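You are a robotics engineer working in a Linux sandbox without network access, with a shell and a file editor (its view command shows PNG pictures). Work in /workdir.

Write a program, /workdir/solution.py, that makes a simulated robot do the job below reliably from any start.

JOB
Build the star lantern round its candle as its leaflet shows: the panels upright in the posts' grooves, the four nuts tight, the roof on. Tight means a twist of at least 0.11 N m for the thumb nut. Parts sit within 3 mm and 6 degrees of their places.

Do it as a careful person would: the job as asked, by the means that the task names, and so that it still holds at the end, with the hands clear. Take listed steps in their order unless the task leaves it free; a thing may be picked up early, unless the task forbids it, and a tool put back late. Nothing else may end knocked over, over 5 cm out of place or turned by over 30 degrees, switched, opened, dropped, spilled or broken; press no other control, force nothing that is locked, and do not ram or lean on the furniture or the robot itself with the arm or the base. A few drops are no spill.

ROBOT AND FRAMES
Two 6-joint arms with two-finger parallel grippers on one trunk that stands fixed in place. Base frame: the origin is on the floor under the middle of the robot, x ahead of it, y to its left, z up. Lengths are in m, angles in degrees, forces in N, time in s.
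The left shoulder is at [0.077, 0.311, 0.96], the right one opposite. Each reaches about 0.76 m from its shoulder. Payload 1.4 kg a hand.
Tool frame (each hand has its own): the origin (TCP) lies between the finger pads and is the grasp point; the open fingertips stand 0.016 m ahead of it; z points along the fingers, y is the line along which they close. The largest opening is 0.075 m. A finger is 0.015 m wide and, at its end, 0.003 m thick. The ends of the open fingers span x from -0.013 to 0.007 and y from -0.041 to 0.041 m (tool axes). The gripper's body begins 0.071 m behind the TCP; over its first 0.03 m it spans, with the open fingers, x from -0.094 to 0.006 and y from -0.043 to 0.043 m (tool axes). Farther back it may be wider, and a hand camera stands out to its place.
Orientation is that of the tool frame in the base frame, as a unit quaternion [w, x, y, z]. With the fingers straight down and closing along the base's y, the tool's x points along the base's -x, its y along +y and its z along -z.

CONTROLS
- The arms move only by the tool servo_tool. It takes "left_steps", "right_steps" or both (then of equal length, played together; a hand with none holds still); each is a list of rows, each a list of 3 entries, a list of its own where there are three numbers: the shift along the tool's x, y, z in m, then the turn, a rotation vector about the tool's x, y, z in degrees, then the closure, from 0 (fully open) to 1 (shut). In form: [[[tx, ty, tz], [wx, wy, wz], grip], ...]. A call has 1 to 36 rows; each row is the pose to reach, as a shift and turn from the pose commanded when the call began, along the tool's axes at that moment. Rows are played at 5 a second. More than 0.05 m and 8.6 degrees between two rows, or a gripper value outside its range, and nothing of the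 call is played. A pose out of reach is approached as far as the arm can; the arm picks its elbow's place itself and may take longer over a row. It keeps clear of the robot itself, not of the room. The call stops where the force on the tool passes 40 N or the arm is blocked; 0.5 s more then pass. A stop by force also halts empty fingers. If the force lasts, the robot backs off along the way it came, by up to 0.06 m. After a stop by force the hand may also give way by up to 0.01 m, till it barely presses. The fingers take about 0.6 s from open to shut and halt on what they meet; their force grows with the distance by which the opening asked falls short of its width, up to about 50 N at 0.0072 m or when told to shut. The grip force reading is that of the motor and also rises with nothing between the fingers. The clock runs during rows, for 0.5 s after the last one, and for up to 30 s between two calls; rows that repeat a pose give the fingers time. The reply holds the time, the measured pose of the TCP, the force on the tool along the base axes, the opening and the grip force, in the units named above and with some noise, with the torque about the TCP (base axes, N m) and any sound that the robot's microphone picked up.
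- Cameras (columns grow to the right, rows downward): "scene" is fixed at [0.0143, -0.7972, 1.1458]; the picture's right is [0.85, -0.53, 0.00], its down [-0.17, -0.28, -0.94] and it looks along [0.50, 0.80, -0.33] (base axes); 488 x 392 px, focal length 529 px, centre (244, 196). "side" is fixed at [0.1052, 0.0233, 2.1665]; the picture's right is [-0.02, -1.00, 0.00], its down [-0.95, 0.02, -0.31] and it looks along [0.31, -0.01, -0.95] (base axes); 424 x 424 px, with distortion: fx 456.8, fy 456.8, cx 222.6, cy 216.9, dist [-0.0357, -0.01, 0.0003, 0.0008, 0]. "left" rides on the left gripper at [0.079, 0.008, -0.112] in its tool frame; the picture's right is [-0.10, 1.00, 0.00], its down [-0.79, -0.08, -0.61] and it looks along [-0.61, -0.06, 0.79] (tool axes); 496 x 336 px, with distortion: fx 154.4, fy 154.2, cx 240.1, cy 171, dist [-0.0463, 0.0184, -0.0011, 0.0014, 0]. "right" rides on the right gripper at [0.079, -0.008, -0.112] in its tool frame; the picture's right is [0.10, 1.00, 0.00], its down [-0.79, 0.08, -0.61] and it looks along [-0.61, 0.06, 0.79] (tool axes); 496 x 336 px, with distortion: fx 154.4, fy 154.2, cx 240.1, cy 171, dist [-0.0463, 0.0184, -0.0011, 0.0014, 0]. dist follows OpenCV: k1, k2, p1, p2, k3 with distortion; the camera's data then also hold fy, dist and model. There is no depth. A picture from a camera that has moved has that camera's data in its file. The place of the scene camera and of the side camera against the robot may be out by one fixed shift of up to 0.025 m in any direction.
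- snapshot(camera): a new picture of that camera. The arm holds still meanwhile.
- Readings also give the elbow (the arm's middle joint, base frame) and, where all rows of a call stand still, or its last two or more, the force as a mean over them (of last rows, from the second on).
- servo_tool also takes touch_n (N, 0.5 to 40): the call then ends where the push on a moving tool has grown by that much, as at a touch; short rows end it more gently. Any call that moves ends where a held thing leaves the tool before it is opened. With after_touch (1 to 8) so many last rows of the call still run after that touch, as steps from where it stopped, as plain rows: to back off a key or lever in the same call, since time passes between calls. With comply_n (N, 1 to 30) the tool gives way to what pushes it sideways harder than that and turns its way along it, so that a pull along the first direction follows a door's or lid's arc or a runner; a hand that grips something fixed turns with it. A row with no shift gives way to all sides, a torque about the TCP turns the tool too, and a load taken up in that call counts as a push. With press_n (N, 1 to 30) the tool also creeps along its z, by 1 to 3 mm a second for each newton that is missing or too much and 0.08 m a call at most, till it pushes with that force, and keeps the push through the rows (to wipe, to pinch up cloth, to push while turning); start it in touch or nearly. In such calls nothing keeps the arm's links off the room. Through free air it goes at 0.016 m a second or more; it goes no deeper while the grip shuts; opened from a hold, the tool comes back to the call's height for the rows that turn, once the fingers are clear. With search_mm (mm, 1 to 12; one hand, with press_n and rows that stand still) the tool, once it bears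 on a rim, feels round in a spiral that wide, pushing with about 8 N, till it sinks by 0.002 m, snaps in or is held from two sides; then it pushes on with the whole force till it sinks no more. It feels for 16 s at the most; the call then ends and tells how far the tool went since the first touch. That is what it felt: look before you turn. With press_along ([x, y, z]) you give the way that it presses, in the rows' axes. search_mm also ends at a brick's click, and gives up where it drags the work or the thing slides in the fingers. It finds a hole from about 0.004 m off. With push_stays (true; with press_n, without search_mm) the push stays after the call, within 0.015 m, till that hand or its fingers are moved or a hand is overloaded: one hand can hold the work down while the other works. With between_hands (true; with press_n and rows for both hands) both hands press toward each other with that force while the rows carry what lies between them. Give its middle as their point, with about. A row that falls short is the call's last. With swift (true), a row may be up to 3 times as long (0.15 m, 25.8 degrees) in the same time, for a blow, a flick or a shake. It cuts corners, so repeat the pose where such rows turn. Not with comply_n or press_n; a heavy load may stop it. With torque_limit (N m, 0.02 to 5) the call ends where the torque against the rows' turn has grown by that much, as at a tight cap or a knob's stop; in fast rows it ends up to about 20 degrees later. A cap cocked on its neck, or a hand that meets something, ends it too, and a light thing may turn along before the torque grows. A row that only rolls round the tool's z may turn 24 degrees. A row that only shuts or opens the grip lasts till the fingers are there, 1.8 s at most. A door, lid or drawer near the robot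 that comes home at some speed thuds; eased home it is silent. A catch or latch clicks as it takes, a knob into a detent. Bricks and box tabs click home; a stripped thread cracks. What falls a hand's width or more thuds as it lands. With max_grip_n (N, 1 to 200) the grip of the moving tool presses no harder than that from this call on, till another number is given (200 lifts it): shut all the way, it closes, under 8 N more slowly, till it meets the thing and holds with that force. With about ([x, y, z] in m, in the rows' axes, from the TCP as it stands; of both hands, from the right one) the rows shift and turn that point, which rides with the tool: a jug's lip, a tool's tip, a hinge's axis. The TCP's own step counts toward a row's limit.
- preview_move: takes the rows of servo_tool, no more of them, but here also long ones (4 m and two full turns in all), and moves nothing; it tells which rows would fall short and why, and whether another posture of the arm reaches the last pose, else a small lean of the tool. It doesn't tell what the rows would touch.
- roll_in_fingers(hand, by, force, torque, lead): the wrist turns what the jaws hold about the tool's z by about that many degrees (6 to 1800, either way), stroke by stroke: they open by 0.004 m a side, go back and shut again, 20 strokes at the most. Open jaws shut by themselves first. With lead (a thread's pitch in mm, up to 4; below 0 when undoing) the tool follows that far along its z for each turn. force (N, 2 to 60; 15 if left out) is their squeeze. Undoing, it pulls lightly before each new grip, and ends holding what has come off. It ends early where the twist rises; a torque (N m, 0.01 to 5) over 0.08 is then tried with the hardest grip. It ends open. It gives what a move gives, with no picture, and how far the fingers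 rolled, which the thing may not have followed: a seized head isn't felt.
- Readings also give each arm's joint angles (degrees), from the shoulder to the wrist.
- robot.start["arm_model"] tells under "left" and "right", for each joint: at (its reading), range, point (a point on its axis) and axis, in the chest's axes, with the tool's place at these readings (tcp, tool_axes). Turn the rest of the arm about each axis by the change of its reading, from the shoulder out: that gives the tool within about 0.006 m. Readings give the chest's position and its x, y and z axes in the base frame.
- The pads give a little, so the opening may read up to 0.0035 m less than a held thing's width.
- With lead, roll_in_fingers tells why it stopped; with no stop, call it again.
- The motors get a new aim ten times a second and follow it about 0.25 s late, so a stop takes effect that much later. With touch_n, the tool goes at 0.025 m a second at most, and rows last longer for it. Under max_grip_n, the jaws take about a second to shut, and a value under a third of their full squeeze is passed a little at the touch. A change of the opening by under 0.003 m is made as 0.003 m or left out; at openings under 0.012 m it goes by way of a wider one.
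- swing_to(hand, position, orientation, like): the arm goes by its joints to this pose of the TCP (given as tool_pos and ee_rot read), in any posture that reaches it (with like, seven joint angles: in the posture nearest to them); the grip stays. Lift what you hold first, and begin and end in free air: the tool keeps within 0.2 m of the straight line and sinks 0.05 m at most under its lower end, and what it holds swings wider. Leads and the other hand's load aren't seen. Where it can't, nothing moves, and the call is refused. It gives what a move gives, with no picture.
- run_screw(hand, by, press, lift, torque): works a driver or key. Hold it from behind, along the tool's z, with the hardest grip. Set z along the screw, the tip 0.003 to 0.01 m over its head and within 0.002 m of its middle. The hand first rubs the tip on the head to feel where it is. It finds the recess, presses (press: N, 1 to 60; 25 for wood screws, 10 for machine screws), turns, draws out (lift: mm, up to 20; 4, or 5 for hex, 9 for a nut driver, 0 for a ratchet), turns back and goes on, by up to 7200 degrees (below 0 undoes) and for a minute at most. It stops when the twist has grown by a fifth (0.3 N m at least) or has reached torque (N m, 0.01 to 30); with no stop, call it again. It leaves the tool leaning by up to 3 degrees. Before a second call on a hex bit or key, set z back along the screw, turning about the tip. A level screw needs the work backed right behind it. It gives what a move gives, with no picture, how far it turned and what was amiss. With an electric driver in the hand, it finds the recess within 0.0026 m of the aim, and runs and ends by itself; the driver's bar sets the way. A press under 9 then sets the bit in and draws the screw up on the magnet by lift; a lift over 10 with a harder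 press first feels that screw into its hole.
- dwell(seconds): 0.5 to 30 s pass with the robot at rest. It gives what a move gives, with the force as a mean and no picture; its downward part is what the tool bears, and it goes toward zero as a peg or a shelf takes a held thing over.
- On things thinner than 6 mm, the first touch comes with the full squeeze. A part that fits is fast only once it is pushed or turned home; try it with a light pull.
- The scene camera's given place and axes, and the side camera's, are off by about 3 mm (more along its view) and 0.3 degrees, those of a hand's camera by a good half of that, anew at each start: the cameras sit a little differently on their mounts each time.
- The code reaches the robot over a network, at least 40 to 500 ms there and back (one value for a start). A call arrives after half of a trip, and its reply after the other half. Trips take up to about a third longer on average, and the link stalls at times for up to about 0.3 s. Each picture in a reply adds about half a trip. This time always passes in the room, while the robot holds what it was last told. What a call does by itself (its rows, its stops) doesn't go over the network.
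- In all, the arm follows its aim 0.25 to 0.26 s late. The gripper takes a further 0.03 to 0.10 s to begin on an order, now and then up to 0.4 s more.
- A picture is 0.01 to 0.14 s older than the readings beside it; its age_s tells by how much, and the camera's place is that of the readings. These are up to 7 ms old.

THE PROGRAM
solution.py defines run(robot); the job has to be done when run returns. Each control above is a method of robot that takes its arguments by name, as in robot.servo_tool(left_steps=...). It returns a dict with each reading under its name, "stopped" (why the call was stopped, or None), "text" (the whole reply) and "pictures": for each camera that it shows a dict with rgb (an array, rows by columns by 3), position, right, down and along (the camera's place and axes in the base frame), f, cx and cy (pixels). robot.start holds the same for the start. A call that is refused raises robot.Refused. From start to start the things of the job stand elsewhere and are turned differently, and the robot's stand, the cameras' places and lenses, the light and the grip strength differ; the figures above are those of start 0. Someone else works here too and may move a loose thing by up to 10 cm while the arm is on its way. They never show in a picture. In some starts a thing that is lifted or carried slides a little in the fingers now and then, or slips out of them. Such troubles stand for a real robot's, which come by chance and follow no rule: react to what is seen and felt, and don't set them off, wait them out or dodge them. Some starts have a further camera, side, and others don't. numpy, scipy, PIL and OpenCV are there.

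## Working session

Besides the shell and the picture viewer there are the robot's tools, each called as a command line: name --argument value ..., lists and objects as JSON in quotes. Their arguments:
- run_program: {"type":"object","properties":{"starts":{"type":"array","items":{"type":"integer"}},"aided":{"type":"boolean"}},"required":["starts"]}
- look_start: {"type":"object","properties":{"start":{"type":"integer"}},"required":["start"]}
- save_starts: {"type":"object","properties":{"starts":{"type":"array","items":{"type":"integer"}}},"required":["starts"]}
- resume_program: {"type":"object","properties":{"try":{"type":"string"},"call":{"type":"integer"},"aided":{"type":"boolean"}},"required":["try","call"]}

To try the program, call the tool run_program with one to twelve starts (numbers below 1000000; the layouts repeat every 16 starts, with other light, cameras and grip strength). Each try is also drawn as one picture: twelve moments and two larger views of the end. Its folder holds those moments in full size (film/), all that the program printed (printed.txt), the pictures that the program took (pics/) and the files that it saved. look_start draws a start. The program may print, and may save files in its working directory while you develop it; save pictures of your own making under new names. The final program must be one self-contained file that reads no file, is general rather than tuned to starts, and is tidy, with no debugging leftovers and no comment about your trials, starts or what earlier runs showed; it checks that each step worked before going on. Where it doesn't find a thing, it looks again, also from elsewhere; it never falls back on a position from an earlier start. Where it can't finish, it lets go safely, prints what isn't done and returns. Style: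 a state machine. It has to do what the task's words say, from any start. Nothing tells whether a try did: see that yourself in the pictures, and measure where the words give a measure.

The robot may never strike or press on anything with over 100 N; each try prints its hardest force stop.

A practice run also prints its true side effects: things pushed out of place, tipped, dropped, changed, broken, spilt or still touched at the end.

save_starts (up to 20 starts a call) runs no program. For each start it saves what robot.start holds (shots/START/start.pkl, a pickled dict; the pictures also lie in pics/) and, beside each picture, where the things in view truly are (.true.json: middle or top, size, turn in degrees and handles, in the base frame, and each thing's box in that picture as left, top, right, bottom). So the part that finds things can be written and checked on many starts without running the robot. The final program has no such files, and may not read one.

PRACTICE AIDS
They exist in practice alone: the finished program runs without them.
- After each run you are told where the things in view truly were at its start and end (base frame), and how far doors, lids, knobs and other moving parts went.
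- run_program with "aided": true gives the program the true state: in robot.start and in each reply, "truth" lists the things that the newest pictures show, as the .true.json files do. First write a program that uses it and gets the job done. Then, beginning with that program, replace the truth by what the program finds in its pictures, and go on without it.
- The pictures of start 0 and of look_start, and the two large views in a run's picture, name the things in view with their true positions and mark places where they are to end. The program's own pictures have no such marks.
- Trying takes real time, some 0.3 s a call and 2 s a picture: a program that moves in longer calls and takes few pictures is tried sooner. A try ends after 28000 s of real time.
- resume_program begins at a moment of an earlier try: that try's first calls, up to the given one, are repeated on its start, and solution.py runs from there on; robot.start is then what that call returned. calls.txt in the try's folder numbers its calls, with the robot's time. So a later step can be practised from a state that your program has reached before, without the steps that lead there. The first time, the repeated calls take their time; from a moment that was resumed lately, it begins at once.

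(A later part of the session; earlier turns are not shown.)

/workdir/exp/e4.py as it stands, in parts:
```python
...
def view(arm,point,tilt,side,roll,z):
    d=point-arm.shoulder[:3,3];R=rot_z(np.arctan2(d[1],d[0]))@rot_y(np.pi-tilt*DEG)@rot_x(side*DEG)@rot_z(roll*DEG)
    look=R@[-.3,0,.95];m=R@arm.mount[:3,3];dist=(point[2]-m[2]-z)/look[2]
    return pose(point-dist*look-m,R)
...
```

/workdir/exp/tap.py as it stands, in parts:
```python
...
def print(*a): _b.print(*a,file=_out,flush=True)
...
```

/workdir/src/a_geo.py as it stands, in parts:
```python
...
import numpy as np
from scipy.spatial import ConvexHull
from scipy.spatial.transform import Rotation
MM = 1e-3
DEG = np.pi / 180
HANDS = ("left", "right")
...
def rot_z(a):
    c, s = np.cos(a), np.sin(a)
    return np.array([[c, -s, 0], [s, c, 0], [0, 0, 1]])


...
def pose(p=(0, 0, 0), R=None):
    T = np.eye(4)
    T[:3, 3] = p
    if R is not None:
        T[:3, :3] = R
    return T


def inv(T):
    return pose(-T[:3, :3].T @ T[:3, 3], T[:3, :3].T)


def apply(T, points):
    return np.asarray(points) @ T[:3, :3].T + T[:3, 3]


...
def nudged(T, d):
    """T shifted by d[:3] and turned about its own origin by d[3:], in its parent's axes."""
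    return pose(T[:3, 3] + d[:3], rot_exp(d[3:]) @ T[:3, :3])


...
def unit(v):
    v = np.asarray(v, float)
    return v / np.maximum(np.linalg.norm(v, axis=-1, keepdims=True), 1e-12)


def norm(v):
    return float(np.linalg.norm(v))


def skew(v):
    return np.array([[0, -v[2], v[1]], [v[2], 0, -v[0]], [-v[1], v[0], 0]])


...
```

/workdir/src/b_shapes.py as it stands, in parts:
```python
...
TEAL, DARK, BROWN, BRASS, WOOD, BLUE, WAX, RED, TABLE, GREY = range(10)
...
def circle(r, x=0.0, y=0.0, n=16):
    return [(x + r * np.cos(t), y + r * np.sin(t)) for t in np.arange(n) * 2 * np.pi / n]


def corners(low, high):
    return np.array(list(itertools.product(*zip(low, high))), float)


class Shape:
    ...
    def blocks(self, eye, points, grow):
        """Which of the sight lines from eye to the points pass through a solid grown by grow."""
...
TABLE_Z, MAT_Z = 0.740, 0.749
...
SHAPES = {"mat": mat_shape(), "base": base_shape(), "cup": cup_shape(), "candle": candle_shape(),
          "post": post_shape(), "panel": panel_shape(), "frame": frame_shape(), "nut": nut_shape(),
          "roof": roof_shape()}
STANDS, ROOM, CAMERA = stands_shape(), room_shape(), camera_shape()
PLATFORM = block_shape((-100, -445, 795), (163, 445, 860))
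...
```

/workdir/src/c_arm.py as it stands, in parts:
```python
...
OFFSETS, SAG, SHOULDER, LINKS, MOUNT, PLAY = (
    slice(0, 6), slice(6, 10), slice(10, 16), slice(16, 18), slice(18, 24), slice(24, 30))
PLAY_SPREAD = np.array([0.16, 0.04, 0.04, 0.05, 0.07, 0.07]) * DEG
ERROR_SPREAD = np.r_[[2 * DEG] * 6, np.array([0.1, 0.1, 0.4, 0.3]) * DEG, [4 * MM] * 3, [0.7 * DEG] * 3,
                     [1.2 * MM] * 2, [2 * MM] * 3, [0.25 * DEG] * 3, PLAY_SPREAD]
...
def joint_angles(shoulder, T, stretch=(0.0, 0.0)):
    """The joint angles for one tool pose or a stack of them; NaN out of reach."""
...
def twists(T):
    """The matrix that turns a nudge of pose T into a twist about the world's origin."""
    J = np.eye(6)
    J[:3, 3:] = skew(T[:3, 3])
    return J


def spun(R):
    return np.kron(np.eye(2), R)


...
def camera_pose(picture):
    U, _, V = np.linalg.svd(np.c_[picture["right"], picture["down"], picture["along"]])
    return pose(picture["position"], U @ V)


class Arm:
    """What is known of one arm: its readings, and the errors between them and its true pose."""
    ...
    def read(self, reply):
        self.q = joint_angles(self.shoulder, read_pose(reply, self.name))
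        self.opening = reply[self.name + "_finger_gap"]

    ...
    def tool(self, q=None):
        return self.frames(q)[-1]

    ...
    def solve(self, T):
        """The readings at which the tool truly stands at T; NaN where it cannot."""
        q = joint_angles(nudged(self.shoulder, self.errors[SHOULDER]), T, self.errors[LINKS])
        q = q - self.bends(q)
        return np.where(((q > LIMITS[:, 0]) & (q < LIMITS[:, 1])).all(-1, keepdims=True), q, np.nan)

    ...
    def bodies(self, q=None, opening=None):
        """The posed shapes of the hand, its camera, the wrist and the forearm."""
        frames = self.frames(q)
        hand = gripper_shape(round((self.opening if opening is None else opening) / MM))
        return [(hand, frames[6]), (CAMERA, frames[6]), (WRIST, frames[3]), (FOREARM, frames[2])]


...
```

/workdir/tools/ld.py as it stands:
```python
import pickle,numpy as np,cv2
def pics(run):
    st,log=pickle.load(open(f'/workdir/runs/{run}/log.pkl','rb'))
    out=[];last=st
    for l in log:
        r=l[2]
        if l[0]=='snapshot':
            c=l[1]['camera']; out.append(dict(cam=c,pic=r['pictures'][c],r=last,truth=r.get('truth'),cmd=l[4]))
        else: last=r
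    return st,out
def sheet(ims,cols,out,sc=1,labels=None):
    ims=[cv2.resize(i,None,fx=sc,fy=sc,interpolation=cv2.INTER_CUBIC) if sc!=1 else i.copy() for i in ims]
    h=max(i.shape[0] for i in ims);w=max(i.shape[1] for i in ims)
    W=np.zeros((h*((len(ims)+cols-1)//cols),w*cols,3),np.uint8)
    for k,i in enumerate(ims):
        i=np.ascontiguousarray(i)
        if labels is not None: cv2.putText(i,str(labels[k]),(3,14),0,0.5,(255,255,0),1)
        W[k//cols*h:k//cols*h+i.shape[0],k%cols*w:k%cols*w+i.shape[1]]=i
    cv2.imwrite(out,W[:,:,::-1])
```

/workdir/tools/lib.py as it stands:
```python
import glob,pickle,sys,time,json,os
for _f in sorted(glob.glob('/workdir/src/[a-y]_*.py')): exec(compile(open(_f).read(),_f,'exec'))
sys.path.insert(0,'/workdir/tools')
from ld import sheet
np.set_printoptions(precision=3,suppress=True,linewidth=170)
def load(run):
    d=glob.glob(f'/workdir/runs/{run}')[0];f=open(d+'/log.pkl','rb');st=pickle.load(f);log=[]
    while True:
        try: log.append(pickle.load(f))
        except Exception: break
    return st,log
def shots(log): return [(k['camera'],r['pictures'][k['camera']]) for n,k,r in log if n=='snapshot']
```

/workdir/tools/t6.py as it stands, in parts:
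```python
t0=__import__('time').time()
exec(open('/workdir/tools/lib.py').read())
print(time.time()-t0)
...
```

View /workdir/view/a.png

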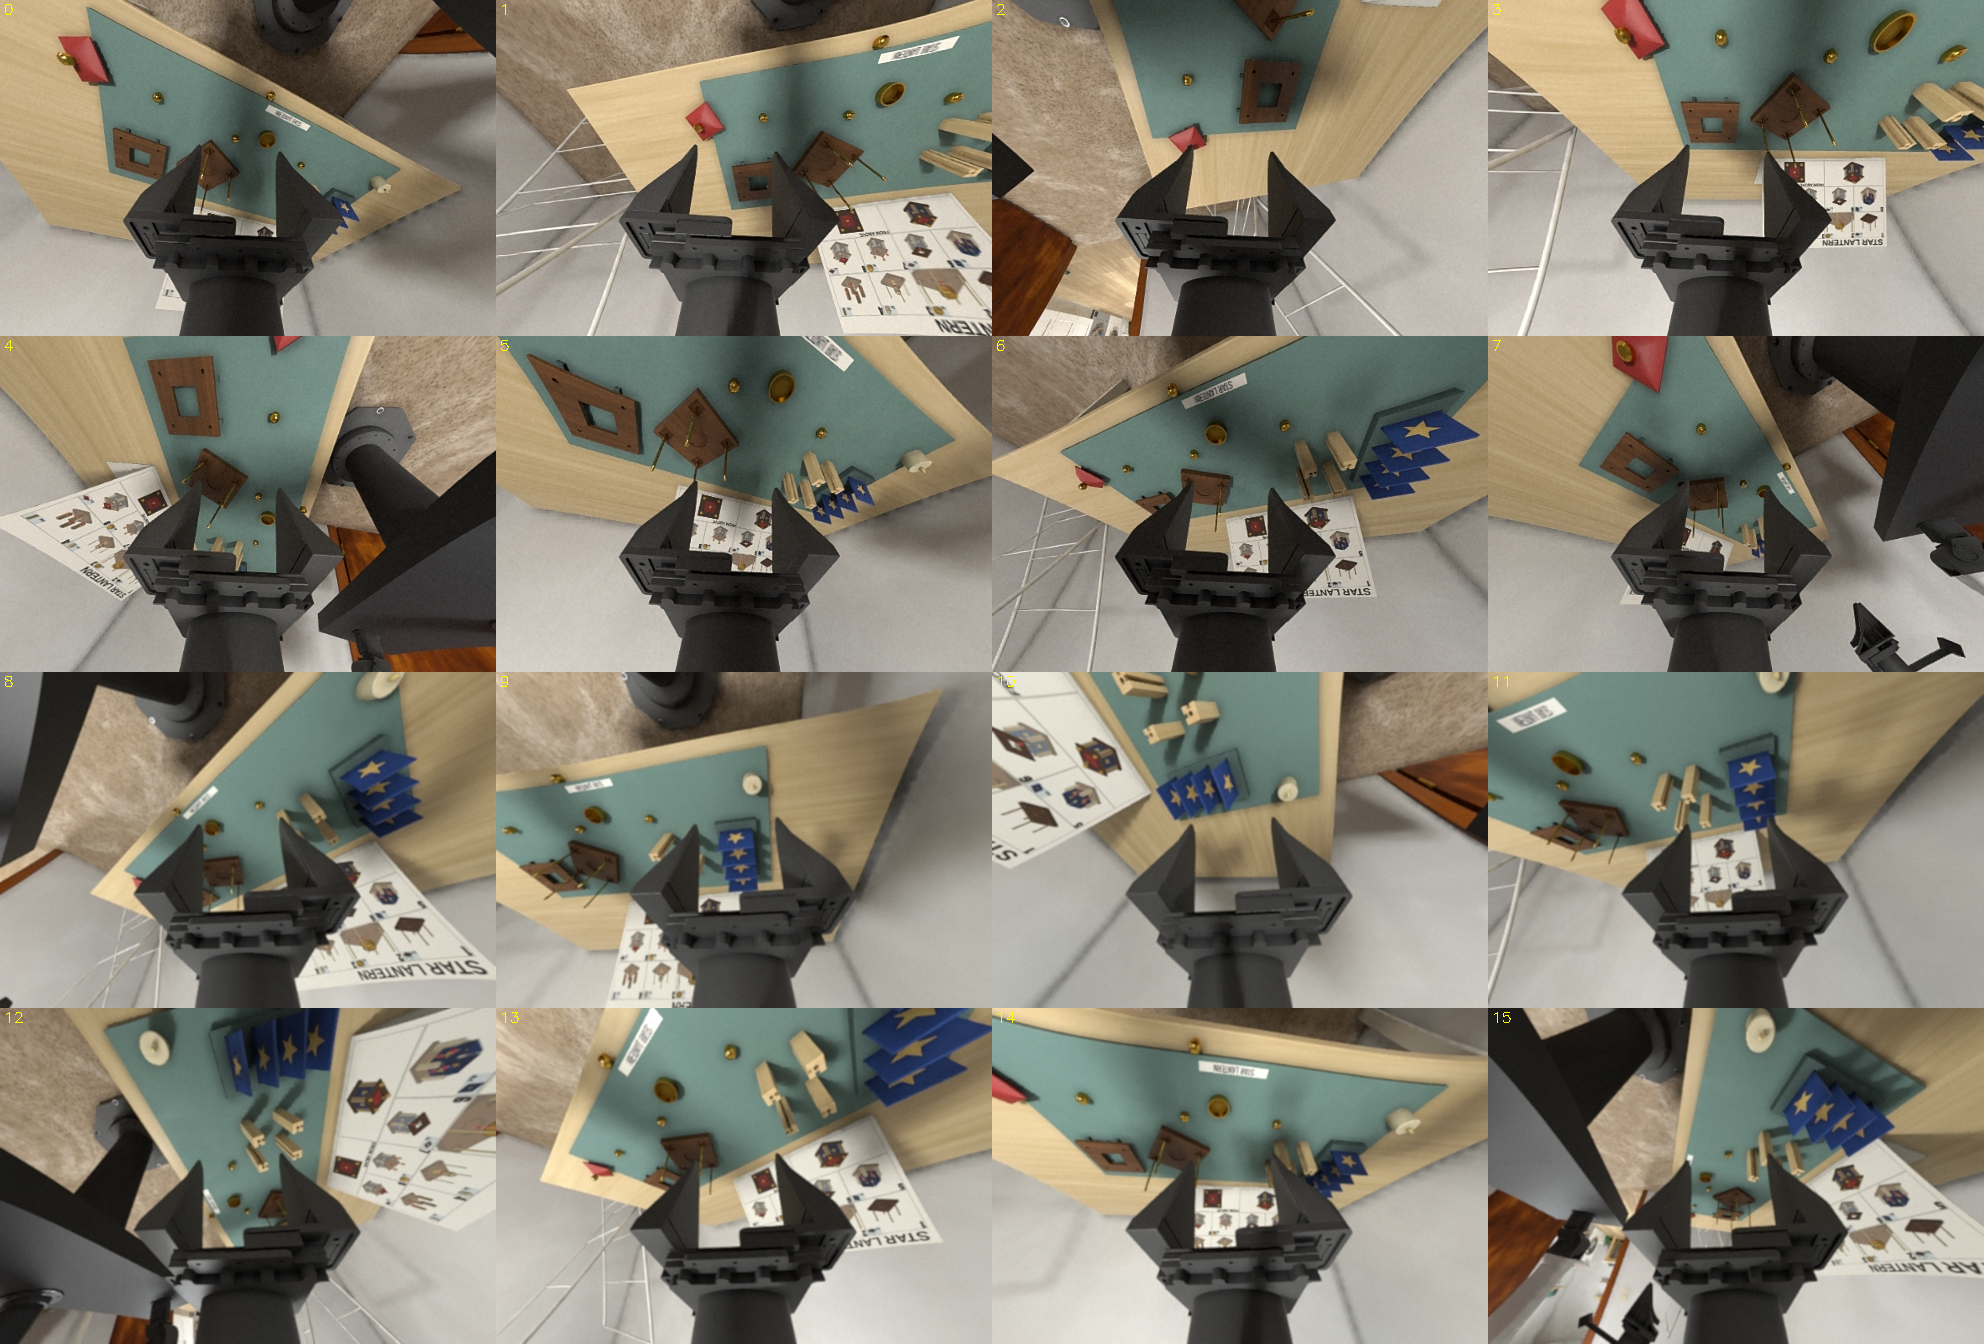

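```bash
cd /workdir && cat > tools/c0.py <<'E'
exec(open('/workdir/tools/lib.py').read())
import matplotlib; matplotlib.use('Agg')
E
python tools/c0.py 2>&1 | tail -1
cat > src/d_view.py <<'E'


# ---------------------------------------------------------------- pictures

# Per tone: the mean of log(red / green), log(blue / green) and log(green), and their spreads,
# in a picture that is balanced on the mat.
TONES = np.array([
    [-0.30, -0.05, 4.75, 0.08, 0.06, 0.45]] + [[0, 0, 0, 1, 1, 1]] * 9)


def colour_features(rgb):
    logs = np.log(cv2.GaussianBlur(rgb.astype(np.float32), (0, 0), 0.6) + 6)
    return np.dstack([logs[..., 0] - logs[..., 1], logs[..., 2] - logs[..., 1], logs[..., 1]])


class View:
    """One picture, with its camera's pose T and the posed shapes of the robot that may hide things."""

    def __init__(self, picture):
        self.rgb = np.ascontiguousarray(picture["rgb"])
        self.size = np.array(self.rgb.shape[1::-1])
        self.focal = np.array([picture["f"], picture.get("fy", picture["f"])])
        self.centre = np.array([picture["cx"], picture["cy"]]) - 0.5
        self.dist = np.array(picture.get("dist", np.zeros(5)), float)
        self.T, self.screens, self.maps = camera_pose(picture), [], {}

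    @property
    def eye(self):
        return self.T[:3, 3]

    def project(self, points):
        """The points' pixels, and which of them lie within the picture."""
        P = (points - self.eye) @ self.T[:3, :3]
        z = np.maximum(P[..., 2], 1e-3)
        x, y = np.clip(P[..., 0] / z, -3, 3), np.clip(P[..., 1] / z, -3, 3)
        k1, k2, p1, p2, k3 = self.dist
        r2 = x * x + y * y
        near = np.minimum(r2, 4)
        radial = 1 + near * (k1 + near * (k2 + near * k3))
        uv = np.stack([x * radial + 2 * p1 * x * y + p2 * (r2 + 2 * x * x),
                       y * radial + p1 * (r2 + 2 * y * y) + 2 * p2 * x * y], -1) * self.focal + self.centre
        return uv, (P[..., 2] > 0.02) & (r2 < 3.5) & ((uv > 2) & (uv < self.size - 3)).all(-1)

    def chance(self, tone):
        """For each pixel the chance that it shows this tone."""
        if tone not in self.maps:
            f = colour_features(self.rgb)
            self.maps[tone] = (1 / (1 + np.exp(-(-f[..., 0] - 0.13) / 0.03)) * (f[..., 1] < 0.2) * (f[..., 2] > 3.6)
                               ).astype(np.float32) if tone == TEAL else np.full(f.shape[:2], 0.5, np.float32)
        return self.maps[tone]


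def pixels(image, uv):
    uv = uv.astype(np.float32)
    flat = uv.reshape(len(uv), -1, 2)
    values = cv2.remap(image, flat[..., 0], flat[..., 1], cv2.INTER_LINEAR, borderMode=cv2.BORDER_REPLICATE)
    return values.reshape(uv.shape[:-1] + image.shape[2:])


def in_sight(eye, points, screens):
    """Which points are not hidden from eye. A screen is a shape, its pose and a margin."""
    free = np.ones(len(points), bool)
    rays = points - eye
    lengths = np.linalg.norm(rays, axis=1)
    for shape, T, grow in screens:
        centre, radius = apply(T, shape.centre) - eye, shape.radius + 2 * abs(grow)
        along = rays @ centre / lengths
        near = free & (centre @ centre - along ** 2 < radius ** 2) & (along > -radius) & (along - radius < lengths)
        if near.any():
            back = inv(T)
            free[near] = ~shape.blocks(apply(back, eye), apply(back, points[near]), grow)
    return free


class Outline:
    """Points on the visible edges of a posed shape, and where the picture shows these edges."""

    def __init__(self, view, shape, T, screens, reach):
        eye = apply(inv(T), view.eye)
        rays = eye - (shape.a + shape.b) / 2
        one, other = (rays * shape.one_face).sum(1) > 0, (rays * shape.other_face).sum(1) > 0
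        rim = one != other
        shown = np.nonzero(np.where(shape.smooth | (reach > 4), rim, one | other))[0]
        run, rays = shape.b[shown] - shape.a[shown], rays[shown]
        length = np.linalg.norm(np.cross(run, rays), axis=1) / (rays * rays).sum(1) * view.focal[0]
        count = np.clip(np.round(length / 2.5 + 0.3), 0, 60).astype(int)
        edge = np.repeat(shown, count)
        part = (np.arange(len(edge)) - np.repeat(np.cumsum(count) - count, count) + 0.5) / np.repeat(count, count)
        points = apply(T, shape.a[edge] + part[:, None] * (shape.b[edge] - shape.a[edge]))
        uv, good = view.project(points)
        good[good] = in_sight(view.eye, points[good], screens + [(shape, T, -0.4 * MM)])
        edge, self.points, self.uv = edge[good], points[good], uv[good]
        self.rim, self.tone = rim[edge], shape.tone[edge]
        if len(edge) < 4:
            self.points = self.points[:0]
            return
        moves = (view.project(self.points[:, None] + 1e-5 * np.eye(3))[0] - self.uv[:, None]) / 1e-5
        self.along = unit(np.einsum("nk,nkd->nd", (shape.b[edge] - shape.a[edge]) @ T[:3, :3].T, moves))
        self.across = self.along[:, ::-1] * [-1, 1]
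        slope = np.einsum("nkd,nd->nk", moves, self.across)
        outward = (shape.one_face[edge] + shape.other_face[edge]) @ T[:3, :3].T
        flip = np.where((slope * outward).sum(1) < 0, -1, 1)[:, None]
        self.across, slope = self.across * flip, slope * flip
        self.slopes = np.c_[slope, np.cross(self.points, slope)]
        self.shift, self.strength = (self.by_tone if reach > 4 else self.by_contrast)(view, reach)

    def __len__(self):
        return len(self.points)

    def profiles(self, view, steps):
        uv = self.uv[:, None] + steps[:, None] * self.across[:, None]
        chance = np.zeros(uv.shape[:2])
        for tone in np.unique(self.tone):
            chance[self.tone == tone] = pixels(view.chance(tone), uv[self.tone == tone])
        return uv, chance

    def by_tone(self, view, reach):
        """Where the shape's tone ends, seen from inside."""
        width = int(np.clip(reach / 2, 3, 8))
        steps = np.arange(-int(reach) - width, int(reach) + width) + 0.5
        total = np.pad(np.cumsum(self.profiles(view, steps)[1], axis=1), ((0, 0), (1, 0)))
        drop = (2 * total[:, width:-width] - total[:, :-2 * width] - total[:, 2 * width:]) / width
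        places = np.arange(-int(reach), int(reach) + 1)
        best = (drop * np.exp(-0.5 * (places / reach) ** 2)).argmax(1)
        return places[best].astype(float), np.clip(drop[np.arange(len(best)), best] * 1.5, 0, 1) ** 2

    def by_contrast(self, view, reach):
        """The likeliest step of colour across each edge, to a fraction of a pixel."""
        steps = np.arange(-np.ceil(reach) - 2, np.ceil(reach) + 2.1, 0.5)
        uv, chance = self.profiles(view, steps)
        image = view.rgb.astype(np.float32)
        colour = sum(pixels(image, uv + k * self.along[:, None]) for k in (-1, 0, 1)) / 3
        step = colour[:, 5:-1] - colour[:, 1:-5]
        step -= 0.6 * self.rim[:, None, None] * step.mean(2, keepdims=True)
        step = np.linalg.norm(step, axis=2)
        gate = np.where(self.rim[:, None], 0.15 + 0.85 * chance[:, :-8] * (1 - 0.6 * chance[:, 8:]), 0.5)
        before, here, after, places = step[:, :-2], step[:, 1:-1], step[:, 2:], steps[4:-4]
        strength = ((here >= after) & (here > before)) * gate * here ** 2 / (here ** 2 + 12 ** 2)
        best = (strength * np.sqrt(here) * np.exp(-0.5 * (places / reach) ** 2)).argmax(1)
        at = np.arange(len(best)), best
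        bend = np.minimum(before[at] - 2 * here[at] + after[at], -1e-6)
        return places[best] + np.clip(0.25 * (before[at] - after[at]) / bend, -0.5, 0.5), strength[at]

    def evidence(self, twist, tolerance):
        """Information matrix and vector about the shape's twist against the camera.

        Points that miss by more than tolerance pixels after the given twist count little,
        and the points of one outline are not independent: more of them add less and less.
        """
        miss = self.shift - self.slopes @ twist
        weight = self.strength / (1 + (miss / tolerance) ** 2) ** 2
        weight = weight / (1 + weight.sum() / 50) / (0.6 * tolerance) ** 2
        return self.slopes.T @ (self.slopes * weight[:, None]), self.slopes.T @ (weight * self.shift)

    def support(self):
        """How much of the outline the picture bears out, in points."""
        return float((self.strength * np.exp(-0.5 * (self.shift / 0.6) ** 2)).sum()) if len(self) else 0.0


def tone_match(view, shape, T, screens):
    """The visible area of a posed shape in pixels, and the share of it that has the shape's tones."""
    points, normals = apply(T, shape.skin[:, :3]), shape.skin[:, 3:6] @ T[:3, :3].T
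    rays = view.eye - points
    area = (rays * normals).sum(1) / np.linalg.norm(rays, axis=1) ** 3 * shape.patch * view.focal[0] ** 2
    uv, good = view.project(points)
    good &= area > 0
    good[good] = in_sight(view.eye, points[good], screens + [(shape, T, -0.4 * MM)])
    total, matched = area[good].sum(), 0.0
    for tone in np.unique(shape.skin[good, 6]):
        of_tone = good & (shape.skin[:, 6] == tone)
        matched += area[of_tone] @ pixels(view.chance(int(tone)), uv[of_tone])
    return total, matched / max(total, 1e-9)
E
cat > src/e_world.py <<'E'


# ---------------------------------------------------------------- the filter

def spread(shift, turn, height=None, lean=None):
    """Standard deviations of a nudge from mm and degrees; height and lean default to shift and turn."""
    height, lean = shift if height is None else height, turn if lean is None else lean
    return np.r_[np.array([shift, shift, height]) * MM, np.array([lean, lean, turn]) * DEG]


class Thing:
    """A part, or the mat. Its pose is kept in the frame of what carries it: a hand, the base or nothing."""

    def __init__(self, kind, first):
        self.kind, self.shape = kind, SHAPES[kind]
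        self.states = slice(first, first + 6)
        self.local, self.carrier = None, None

    @property
    def known(self):
        return self.local is not None

    def parent(self):
        if self.carrier is None:
            return np.eye(4)
        return self.carrier.tool() if isinstance(self.carrier, Arm) else self.carrier.T

    @property
    def T(self):
        return self.parent() @ self.local


class World:
    """A Kalman filter over both arms' errors and the poses of all things."""

    KIT = ["mat", "base", "cup", "candle", "frame", "roof"] + ["post", "panel", "nut"] * 4

    def __init__(self, start):
        n = len(ERROR_SPREAD)
        self.arms = [Arm(name, start, i * n) for i, name in enumerate(HANDS)]
        self.things = [Thing(kind, 2 * n + 6 * i) for i, kind in enumerate(self.KIT)]
        self.mat, self.base = self.things[:2]
        self.P = np.diag(np.r_[ERROR_SPREAD, ERROR_SPREAD, np.zeros(6 * len(self.KIT))] ** 2)

    def parts(self, kind=None):
        return [thing for thing in self.things[1:] if thing.known and kind in (None, thing.kind)]

    def other(self, arm):
        return self.arms[arm is self.arms[0]]

    def forget(self, states, deviations):
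        self.P[states, :] = self.P[:, states] = 0
        self.P[states, states] = np.diag(np.square(deviations))

    def put(self, thing, T, deviations):
        thing.local, thing.carrier = T, None
        self.forget(thing.states, deviations)

    def loosen(self, thing, deviations):
        self.P[thing.states, thing.states] += np.diag(np.square(deviations))

    def moved(self, arm):
        """A motion leaves a new, unknown play in the joints."""
        arm.errors[PLAY] = 0
        self.forget(slice(arm.states.start + PLAY.start, arm.states.stop), PLAY_SPREAD)

    def slopes(self, owner, camera=False):
        """The twist of a thing, a tool or its camera for a change of each state."""
        J = np.zeros((6, len(self.P)))
        if isinstance(owner, Arm):
            J[:, owner.states] = owner.slopes(camera)
        elif owner is not None:
            J += self.slopes(owner.carrier)
            J[:, owner.states] = twists(owner.T) @ spun(owner.parent()[:3, :3])
        return J

    def hand_over(self, thing, carrier):
        """From now on the thing moves with carrier."""
        T, J = thing.T, self.slopes(thing)
        thing.carrier = carrier
        thing.local = inv(thing.parent()) @ T
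        F = np.eye(len(self.P))
        F[thing.states] = np.linalg.solve(twists(T) @ spun(thing.parent()[:3, :3]), J - self.slopes(carrier))
        self.P = F @ self.P @ F.T

    def shift_states(self, d):
        for arm in self.arms:
            arm.errors = arm.errors + d[arm.states]
        for thing in self.things:
            if thing.known:
                thing.local = nudged(thing.local, d[thing.states])

    def screens(self, but=None):
        """The shapes on the table that may hide a thing."""
        screens = [(thing.shape, thing.T, 0.2 * MM) for thing in self.parts() if thing is not but]
        return screens + [(STANDS, self.mat.T, 0.0), (self.mat.shape, self.mat.T, -2 * MM), (PLATFORM, np.eye(4), 0.01)]

    def place_view(self, view, arm):
        view.T = arm.tool() @ arm.eye()
        view.screens = [(arm.bodies()[0][0], arm.tool(), 1.5 * MM)]
        view.screens += [(shape, T, 3 * MM) for shape, T in self.other(arm).bodies()]

    def blur(self, view, thing, J):
        """How far off the thing's corners may appear, in pixels."""
        points = apply(thing.T, corners(thing.shape.low, thing.shape.high))
        C = J @ self.P @ J.T
        moves = [np.c_[np.eye(3), -skew(point)] for point in points]
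        return view.focal[0] * np.mean([np.sqrt(np.trace(M @ C @ M.T) / 2) / max(norm(point - view.eye), 0.05)
                                        for M, point in zip(moves, points)])

    def observe(self, view, arm, things):
        """Updates the filter by the things' edges in a picture of this arm's camera."""
        total, P = np.zeros(len(self.P)), self.P
        self.place_view(view, arm)
        eye = self.slopes(arm, camera=True)
        slopes = [self.slopes(thing) - eye for thing in things]
        reaches = np.clip([2.5 * self.blur(view, thing, J) for thing, J in zip(things, slopes)], 2.5, 40)
        while True:
            found = [(Outline(view, thing.shape, thing.T, view.screens + self.screens(thing), reach), J, reach)
                     for thing, J, reach in zip(things, slopes, reaches)]
            found = [entry for entry in found if len(entry[0])]
            if not found:
                return
            J = np.vstack([entry[1] for entry in found])
            PJ, step = self.P @ J.T, np.zeros(len(total))
            for ease in (2.5, 1.5, 1.0):
                A, b = zip(*(outline.evidence(Jk @ step, ease * (0.25 + 0.2 * reach)) for outline, Jk, reach in found))
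                A = block_diag(*A)
                gain = np.linalg.solve((np.eye(len(J)) + A @ J @ PJ).T, PJ.T).T
                step = gain @ (np.concatenate(b) + A @ J @ total) - total
            P = self.P - gain @ A @ PJ.T
            total += step
            self.shift_states(step)
            self.place_view(view, arm)
            if reaches.max() <= 1.5:
                break
            reaches = np.maximum(reaches * 0.6, 1.5)
        self.P = (P + P.T) / 2
E
sed -i 's/^from scipy.spatial import ConvexHull/from scipy.linalg import block_diag\nfrom scipy.spatial import ConvexHull/' src/a_geo.py
cat >> tools/lib.py <<'E'
KIND={'lantern base':'base','candle cup':'cup','battery candle':'candle','grooved post':'post','star panel':'panel','top frame':'frame','lantern roof':'roof','thumb nut':'nut'}
def truth_poses(tr):
    out=[]
    for t in tr:
        k=KIND[t['name']];R=rot_z(t['yaw']*DEG);c=np.array(t['centre'])
        out.append((k,pose(c-[0,0,t['size'][2]/2],R),t['tilt']))
    return out
def truth_mat(tr):
    fr=[t for t in tr if t['name']=='top frame'][0];y=(fr['yaw']+90)*DEG
    return pose(np.r_[fr['centre'][:2],MAT_Z]-rot_z(y)@[.07,-.29,0],rot_z(y))
def draw(w,v,sc=2,things=None):
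    im=cv2.resize(v.rgb,None,fx=sc,fy=sc,interpolation=cv2.INTER_CUBIC)
    for t in things or [t for t in w.things if t.known]:
        o=Outline(v,t.shape,t.T,v.screens+w.screens(t),1.5)
        if len(o):
            for uv,d,s in zip(o.uv,o.shift,o.strength):
                cv2.circle(im,tuple(np.round(((uv+.5)*sc-.5)*16).astype(int)),12,(0,255,255) if abs(d)<.7 and s>.1 else (255,0,255),-1,cv2.LINE_AA,4)
    return im
E
cat > tools/c1.py <<'E'
exec(open('/workdir/tools/lib.py').read())
def fit(run):
    st,log=load(run);w=World(st)
    w.put(w.mat,truth_mat(st['truth']),spread(1,.3,.01,.001))
    for k,T,tilt in truth_poses(st['truth']):
        if tilt>5: continue
        t=[t for t in w.things if t.kind==k and not t.known][0]
        if k!='panel': T[2,3]={'frame':.758}.get(k,.749 if T[2,3]>.745 else .74)
        w.put(t,T,spread(.6,.5,.2,3 if k=='panel' else .01))
    V=[]
    for n,k,r in log:
        if n=='snapshot':
            if k['camera'] in HANDS: V.append((View(r['pictures'][k['camera']]),w.arms[HANDS.index(k['camera'])],[(a.q,a.opening) for a in w.arms]))
        else:
            for a in w.arms: a.read(r)
    for p in range(3):
        for v,a,qs in V:
            for b,(q,o) in zip(w.arms,qs): b.q,b.opening=q,o
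            if p==0: v.q=joint_angles(a.shoulder,v.T@inv(a.mount))
            a.q=v.q;w.moved(a);w.observe(v,a,[w.mat] if p==0 else [t for t in w.things if t.known])
        if p==0:
            for a in w.arms: w.P[a.states,a.states]+=np.diag((ERROR_SPREAD*.1)**2)
    return w,V
if __name__=='__main__':
  for run in sys.argv[1:]:
    t0=time.time();w,V=fit(run);print(run,time.time()-t0)
    for a in w.arms: print(a.name,np.degrees(a.errors[:10]).round(2),(a.errors[10:13]*1e3).round(1),np.degrees(a.errors[13:16]).round(2),(a.errors[16:21]*1e3).round(1),np.degrees(a.errors[21:24]).round(2))
    print('support',[round(sum(o.support() for o in os_)/sum(len(o) for o in os_),2) for v,a,_ in V for os_ in [[Outline(v,t.shape,t.T,v.screens+w.screens(t),1.5) for t in w.things if t.known]]])
    pickle.dump((w,[v for v,a,_ in V],[a.name for v,a,_ in V]),open(f'/tmp/fit_{run}.pkl','wb'))
  sheet([draw(w,V[i][0]) for i in (0,5,11,13)],2,'view/a.png')
E
export OMP_NUM_THREADS=1 OPENBLAS_NUM_THREADS=1; python tools/c1.py 006_start16
```

```text
ModuleNotFoundError: No module named 'matplotlib'
006_start16 2.3961174488067627
left [ 0.01  0.59  0.68 -0.75  1.05  2.78  0.01 -0.07  0.55  0.31] [-0.7  1.1 -1.1] [ 0.13 -0.88  0.06] [ 0.2 -1.  -1.1  0.8 -2.2] [0.12 0.   0.01]
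right [-0.06  0.3   0.46 -1.64 -0.56  5.06  0.02 -0.02  0.66  0.55] [-5.2 -5.3  1. ] [-0.19 -0.64  0.01] [ 1.  -0.6 -0.2  0.5 -3.1] [0.08 0.02 0.07]
support [0.34, 0.35, 0.34, 0.34, 0.32, 0.34, 0.31, 0.34, 0.29, 0.3, 0.35, 0.3, 0.29, 0.3, 0.28, 0.28]
```

View /workdir/view/a.png

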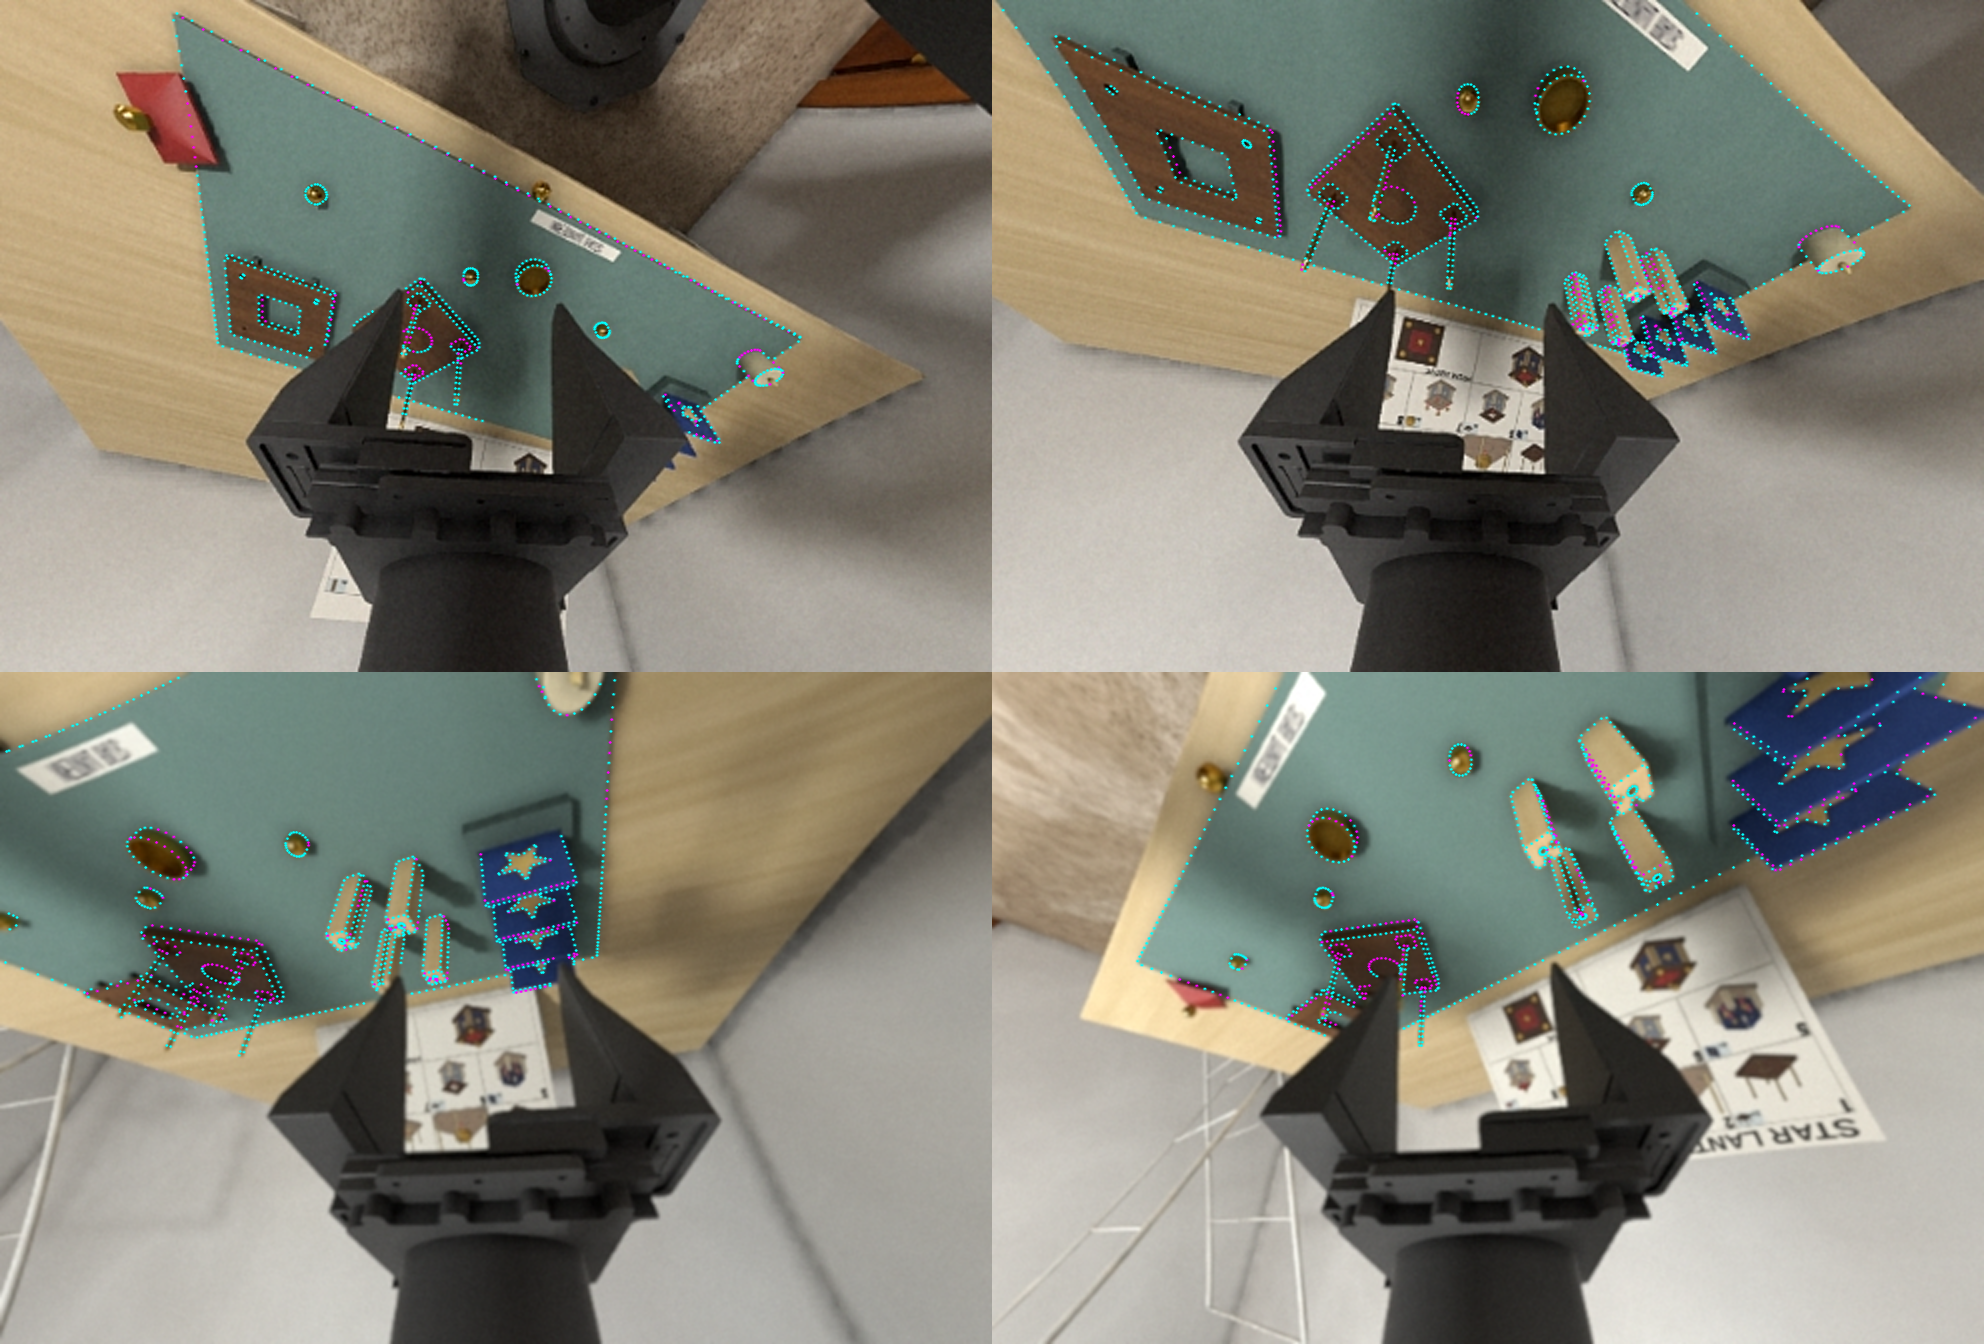

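```bash
cd /workdir && export OMP_NUM_THREADS=1 OPENBLAS_NUM_THREADS=1; R=$(ls runs | grep ^006); python tools/c1.py $R | grep -v support | cut -c1-170
cat > tools/c2.py <<'E'
exec(open('/workdir/tools/lib.py').read())
D={};names='TEAL DARK BROWN BRASS WOOD BLUE WAX RED TABLE GREY'.split()
rng=np.random.default_rng(0)
for f in sorted(glob.glob('/tmp/fit_006*')):
    w,V,N=pickle.load(open(f,'rb'));gm={}
    for v,n in zip(V,N):
        F=colour_features(v.rgb);out={}
        for t in w.things:
            if not t.known: continue
            s=t.shape;P=apply(t.T,s.skin[:,:3]);nn=s.skin[:,3:6]@t.T[:3,:3].T;r=v.eye-P;uv,g=v.project(P);g&=((unit(r)*nn).sum(1)>.3)&(np.linalg.norm(r,axis=1)<.42)
            g[g]=in_sight(v.eye,P[g],v.screens+[(a,b,c+(.002 if c>0 else 0)) for a,b,c in w.screens(t)]+[(s,t.T,-.0004)])
            o=Outline(v,s,t.T,v.screens+w.screens(t),5)
            if len(o) and g.any(): g[g]=np.linalg.norm(uv[g][:,None]-o.uv,axis=2).min(1)>(2 if t.kind!='nut' else 1.5)
            for tone in np.unique(s.skin[g,6]): out.setdefault(int(tone),[]).append(pixels(F,uv[g&(s.skin[:,6]==tone)]))
        P=apply(w.mat.T,np.c_[rng.uniform(-.19,.17,100),rng.uniform(.40,.5,100)*rng.choice([-1,1],100),np.full(100,-.009)]);uv,g=v.project(P);g[g]=in_sight(v.eye,P[g],v.screens+w.screens())
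        if g.any(): out[TABLE]=[pixels(F,uv[g])]
        out[GREY]=[F[250:330:8,220:270:8].reshape(-1,3)]
        m=np.median(np.vstack(out[TEAL]),0);gm.setdefault(n,[]).append(m)
        for k,x in out.items(): D.setdefault(k,[]).append(np.c_[np.vstack(x)-m,np.full(sum(map(len,x)),len(D.get('id',[])))])
    D.setdefault('id',[]).append(f)
    print(f[-11:-4],*[f'{n} {np.mean(g,0).round(2)} sd {np.std(g,0).round(2)}' for n,g in gm.items()])
D.pop('id');D={k:np.vstack(x) for k,x in D.items()};pickle.dump(D,open('/tmp/col.pkl','wb'))
for k in sorted(D): print(names[k],len(D[k]),*[np.percentile(D[k][:,i],[5,25,50,75,95]).round(2) for i in range(3)])
col=[(0,160,160),(70,30,0),(170,90,40),(255,200,0),(255,120,200),(0,0,255),(0,255,0),(255,0,0),(150,150,255),(90,90,90)]
im=np.full((900,1900,3),255,np.uint8)
for r in range(3000):
    for k in D:
        x=D[k][rng.integers(len(D[k]))]
        cv2.circle(im,(int(250+x[0]*420),int(330-x[1]*300)),1,col[k],-1);cv2.circle(im,(int(1600+x[1]*220),int(280-x[2]*280)),1,col[k],-1)
cv2.imwrite('view/a.png',im[:,:,::-1])
E
python tools/c2.py
```

```text
006_start16 3.423563003540039
left [ 0.01  0.59  0.68 -0.75  1.05  2.78  0.01 -0.07  0.55  0.31] [-0.7  1.1 -1.1] [ 0.13 -0.88  0.06] [ 0.2 -1.  -1.1  0.8 -2.2] [0.12 0.   0.01]
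right [-0.06  0.3   0.46 -1.64 -0.56  5.06  0.02 -0.02  0.66  0.55] [-5.2 -5.3  1. ] [-0.19 -0.64  0.01] [ 1.  -0.6 -0.2  0.5 -3.1] [0.08 0.02 0.07]
006_start17 3.577763795852661
left [-0.18  0.15  0.87  1.23 -0.71  0.38  0.01 -0.07  0.66  0.51] [ 8.2 -1.   0.4] [-0.07 -0.22  0.01] [-0.1 -1.3  0.8  0.1 -3.9] [-0.08  0.01 -0.  ]
right [-0.39 -0.23  0.82 -0.38 -1.72 -0.66  0.03 -0.01  0.47  0.39] [ 0.5 -2.2 -0.2] [-0.3  -0.39 -0.06] [ 0.9  0.1 -0.6 -0.3 -1.4] [ 0.07  0.04 -0.  ]
006_start19 2.1878178119659424
left [ 1.31  2.39  0.55  1.29  2.37  2.43  0.06 -0.18  0.43  0.2 ] [-0.9  8.1  4.4] [-0.49 -1.   -0.01] [ 0.6  3.7 -1.7  0.1  0. ] [-0.   -0.16  0.03]
right [-0.61 -0.26  1.57  1.43 -1.04  1.8   0.   -0.01  0.71  0.39] [10.1  0.4  1.5] [-0.07 -0.36 -0.11] [ 0.7  1.7  2.5  1.4 -1.3] [ 0.11 -0.09 -0.02]
006_start20 2.278538942337036
left [ 0.62  0.46  1.41  0.38  1.79 -1.72  0.01 -0.05  0.45  0.42] [ 6.9  2.  -0.4] [ 0.06 -1.07  0.09] [-0.1 -0.6 -0.3 -1.3  0.2] [-0.    0.    0.01]
right [ 0.51 -0.78  0.39 -1.29  2.51 -2.97  0.05  0.03  0.4   0.34] [-3.9  4.6 -1.4] [ 0.08 -0.3   0.04] [ 0.7 -0.   0.8  0.1 -1.5] [ 0.28 -0.05 -0.05]
006_start21 2.598844051361084
left [ 0.02  1.77 -0.96  1.61 -0.58 -1.37 -0.04 -0.01  0.79  0.32] [1.6 2.8 2.4] [-0.16 -0.41 -0.06] [-0.1  0.5 -1.4 -0.5  0.5] [-0.06 -0.25 -0.01]
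right [-0.11  0.36  1.24  0.8   0.12  2.55 -0.   -0.03  0.5   0.22] [ 6.5 -1.6  1.2] [-0.38 -0.85  0.  ] [ 0.4  1.   0.6  0.2 -0.2] [ 0.2  -0.09  0.03]
006_start22 3.3032267093658447
left [ 2.63  5.55 -2.14  1.04  1.07 -4.85 -0.19  0.06  0.3   0.16] [-9.1  2.5  8.9] [ 0.03 -1.15  0.19] [-2.6  3.5  1.1 -1.4 -1.8] [ 0.26 -0.27 -0.03]
right [-0.12 -0.08  1.21 -0.73 -0.92  0.7   0.03 -0.03  0.58  0.42] [ 0.7 -3.1  1.2] [-0.14 -0.52 -0.03] [ 0.9  0.6 -1.6 -2.3  0.7] [-0.1   0.12  0.09]
006_start23 2.942737340927124
left [ 0.7  -0.13  0.3  -1.71  3.04  2.76  0.04 -0.07  0.55  0.53] [-7.1  1.9 -2.2] [ 0.13 -0.43  0.13] [ 0.7 -0.9 -1.8  0.6 -0.9] [0.06 0.23 0.02]
right [ 0.2  -0.2   1.13  0.07  0.15  2.72  0.04 -0.09  0.6   0.33] [ 2.6 -3.  -0.5] [-0.15 -0.59  0.  ] [ 0.5  0.4 -1.4  0.6 -1.5] [-0.13  0.16  0.03]
006_start24 2.7363829612731934
left [-0.36 -0.34  0.49 -3.03 -1.32  0.84  0.07  0.    0.46  0.39] [-11.   -0.7  -1.2] [-0.25 -0.92 -0.05] [ 0.7  0.2  0.5 -0.9 -3.1] [-0.01 -0.08  0.04]
right [ 0.17 -0.19 -0.18 -3.3   1.7   0.89  0.03 -0.03  0.3   0.54] [-15.6   3.1  -2.3] [-0.18 -0.3  -0.05] [ 0.6 -0.1 -0.6 -0.8  1.8] [-0.05 -0.2   0.04]
006_start25 3.0431222915649414
left [ 0.65  0.36  0.23 -1.01  2.39 -2.55  0.02  0.    0.45  0.51] [-1.9  4.   0.4] [ 0.22 -0.66  0.05] [ 0.4 -1.8 -1.4 -1.   2.5] [-0.06 -0.07 -0.02]
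right [-0.6   1.61 -0.41  0.11 -1.59  3.3  -0.04  0.08  0.56  0.62] [-1.4 -3.6  4.6] [-0.36 -1.02  0.01] [ 0.2  1.  -0.7 -1.   2. ] [-0.18 -0.15  0.1 ]
006_start26 2.4048514366149902
left [-0.02  0.85  1.07  0.72 -0.08 -0.7   0.02 -0.02  0.62  0.46] [7.7 0.2 0.8] [ 0.02 -1.17  0.07] [ 0.2 -1.1  0.7  1.5 -3.5] [-0.11 -0.04 -0.06]
right [-0.09 -0.08  1.2   0.19 -0.27  2.45  0.04 -0.01  0.55  0.29] [ 4.5 -1.9 -2.1] [-0.28 -1.19  0.03] [-0.  -0.2 -1.2 -0.6 -0.4] [ 0.11 -0.13  0.07]
006_start27 3.099965810775757
left [-0.23  0.53 -0.7  -1.75 -0.68 -0.65  0.02 -0.04  0.31  0.67] [-11.3   1.5  -4.3] [-0.16 -0.88 -0.06] [ 0.6 -0.4 -2.8 -0.5  2.3] [-0.1  -0.09  0.01]
right [-0.42 -0.37 -0.06  3.06 -0.97 -1.87  0.05  0.02  0.58  0.36] [11.3  1.9 -4.1] [ 0.05 -0.45 -0.1 ] [-0.1  0.2  1.9 -1.3 -3.8] [-0.05 -0.02  0.01]
006_start34 2.8893821239471436
left [-0.32  0.4   0.36 -1.28 -0.88 -0.79  0.03 -0.04  0.5   0.35] [-3.5  0.7 -1.2] [-0.08 -0.81 -0.04] [ 0.6 -1.2  1.7  1.2 -2.3] [ 0.03 -0.08 -0.06]
right [ 0.2   0.44  0.73 -1.57  0.68  1.51  0.03 -0.04  0.55  0.33] [-5.7 -0.8 -0.6] [-0.1  -1.08 -0.  ] [ 0.9  0.7 -0.2  0.2  0.7] [ 0.08 -0.01  0.02]
start16 right [-0.19 -0.07  4.74] sd [0.   0.   0.11] left [-0.2  -0.07  4.91] sd [0.   0.   0.04]
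start17 right [-0.17 -0.09  4.71] sd [0.   0.   0.08] left [-0.16 -0.1   4.57] sd [0.01 0.   0.14]
start19 right [-0.19 -0.07  4.76] sd [0.   0.   0.09] left [-0.17 -0.07  4.85] sd [0.   0.   0.06]
start20 right [-0.2  -0.08  4.64] sd [0.   0.   0.08] left [-0.16 -0.1   4.65] sd [0.01 0.   0.15]
start21 right [-0.17 -0.06  4.71] sd [0.   0.   0.07] left [-0.15 -0.09  4.63] sd [0.01 0.   0.14]
start22 right [-0.2  -0.06  4.77] sd [0.   0.   0.08] left [-0.19 -0.07  4.98] sd [0.   0.   0.03]
start23 right [-0.18 -0.07  4.72] sd [0.   0.   0.08] left [-0.19 -0.08  4.78] sd [0.01 0.   0.04]
start24 right [-0.21 -0.1   4.8 ] sd [0.   0.   0.14] left [-0.16 -0.1   4.59] sd [0.   0.   0.14]
start25 right [-0.16 -0.1   4.7 ] sd [0.   0.   0.11] left [-0.14 -0.09  4.81] sd [0.   0.   0.04]
start26 right [-0.16 -0.1   4.78] sd [0.   0.   0.06] left [-0.19 -0.08  4.62] sd [0.   0.   0.07]
start27 right [-0.2  -0.07  4.95] sd [0.   0.   0.12] left [-0.18 -0.08  4.62] sd [0.   0.   0.12]
start34 right [-0.18 -0.1   4.72] sd [0.  0.  0.1] left [-0.16 -0.09  4.77] sd [0.   0.   0.05]
TEAL 6141 [-0.01 -0.01  0.    0.01  0.06] [-0.03 -0.01  0.    0.    0.01] [-0.49 -0.15  0.    0.09  0.27]
DARK 4795 [0.44 0.51 0.54 0.56 0.58] [-0.4  -0.34 -0.31 -0.27 -0.2 ] [-1.25 -0.91 -0.74 -0.59 -0.39]
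BROWN 6758 [0.44 0.49 0.52 0.54 0.57] [-0.36 -0.3  -0.28 -0.22 -0.16] [-1.03 -0.79 -0.6  -0.46 -0.32]
BRASS 18401 [0.21 0.32 0.4  0.47 0.59] [-1.35 -1.03 -0.84 -0.68 -0.46] [-0.96 -0.61 -0.4  -0.17  0.1 ]
WOOD 21869 [0.29 0.32 0.33 0.35 0.39] [-0.35 -0.28 -0.26 -0.24 -0.21] [-0.54 -0.22  0.04  0.21  0.39]
BLUE 21306 [-0.19 -0.15 -0.1   0.2   0.36] [-0.36  0.18  0.58  0.62  0.65] [-1.41 -1.   -0.81 -0.58  0.01]
WAX 5246 [0.21 0.24 0.25 0.26 0.3 ] [-0.22 -0.17 -0.14 -0.12 -0.1 ] [-0.23  0.1   0.34  0.51  0.71]
RED 4142 [0.83 0.99 1.06 1.12 1.17] [-0.05 -0.02 -0.01  0.01  0.03] [-1.21 -1.01 -0.81 -0.59 -0.26]
TABLE 7546 [0.29 0.31 0.32 0.33 0.35] [-0.25 -0.23 -0.21 -0.19 -0.16] [-0.14  0.08  0.3   0.47  0.63]
GREY 13440 [0.19 0.21 0.23 0.25 0.28] [-0.02  0.01  0.03  0.05  0.06] [-1.69 -1.25 -1.   -0.75 -0.44]
```

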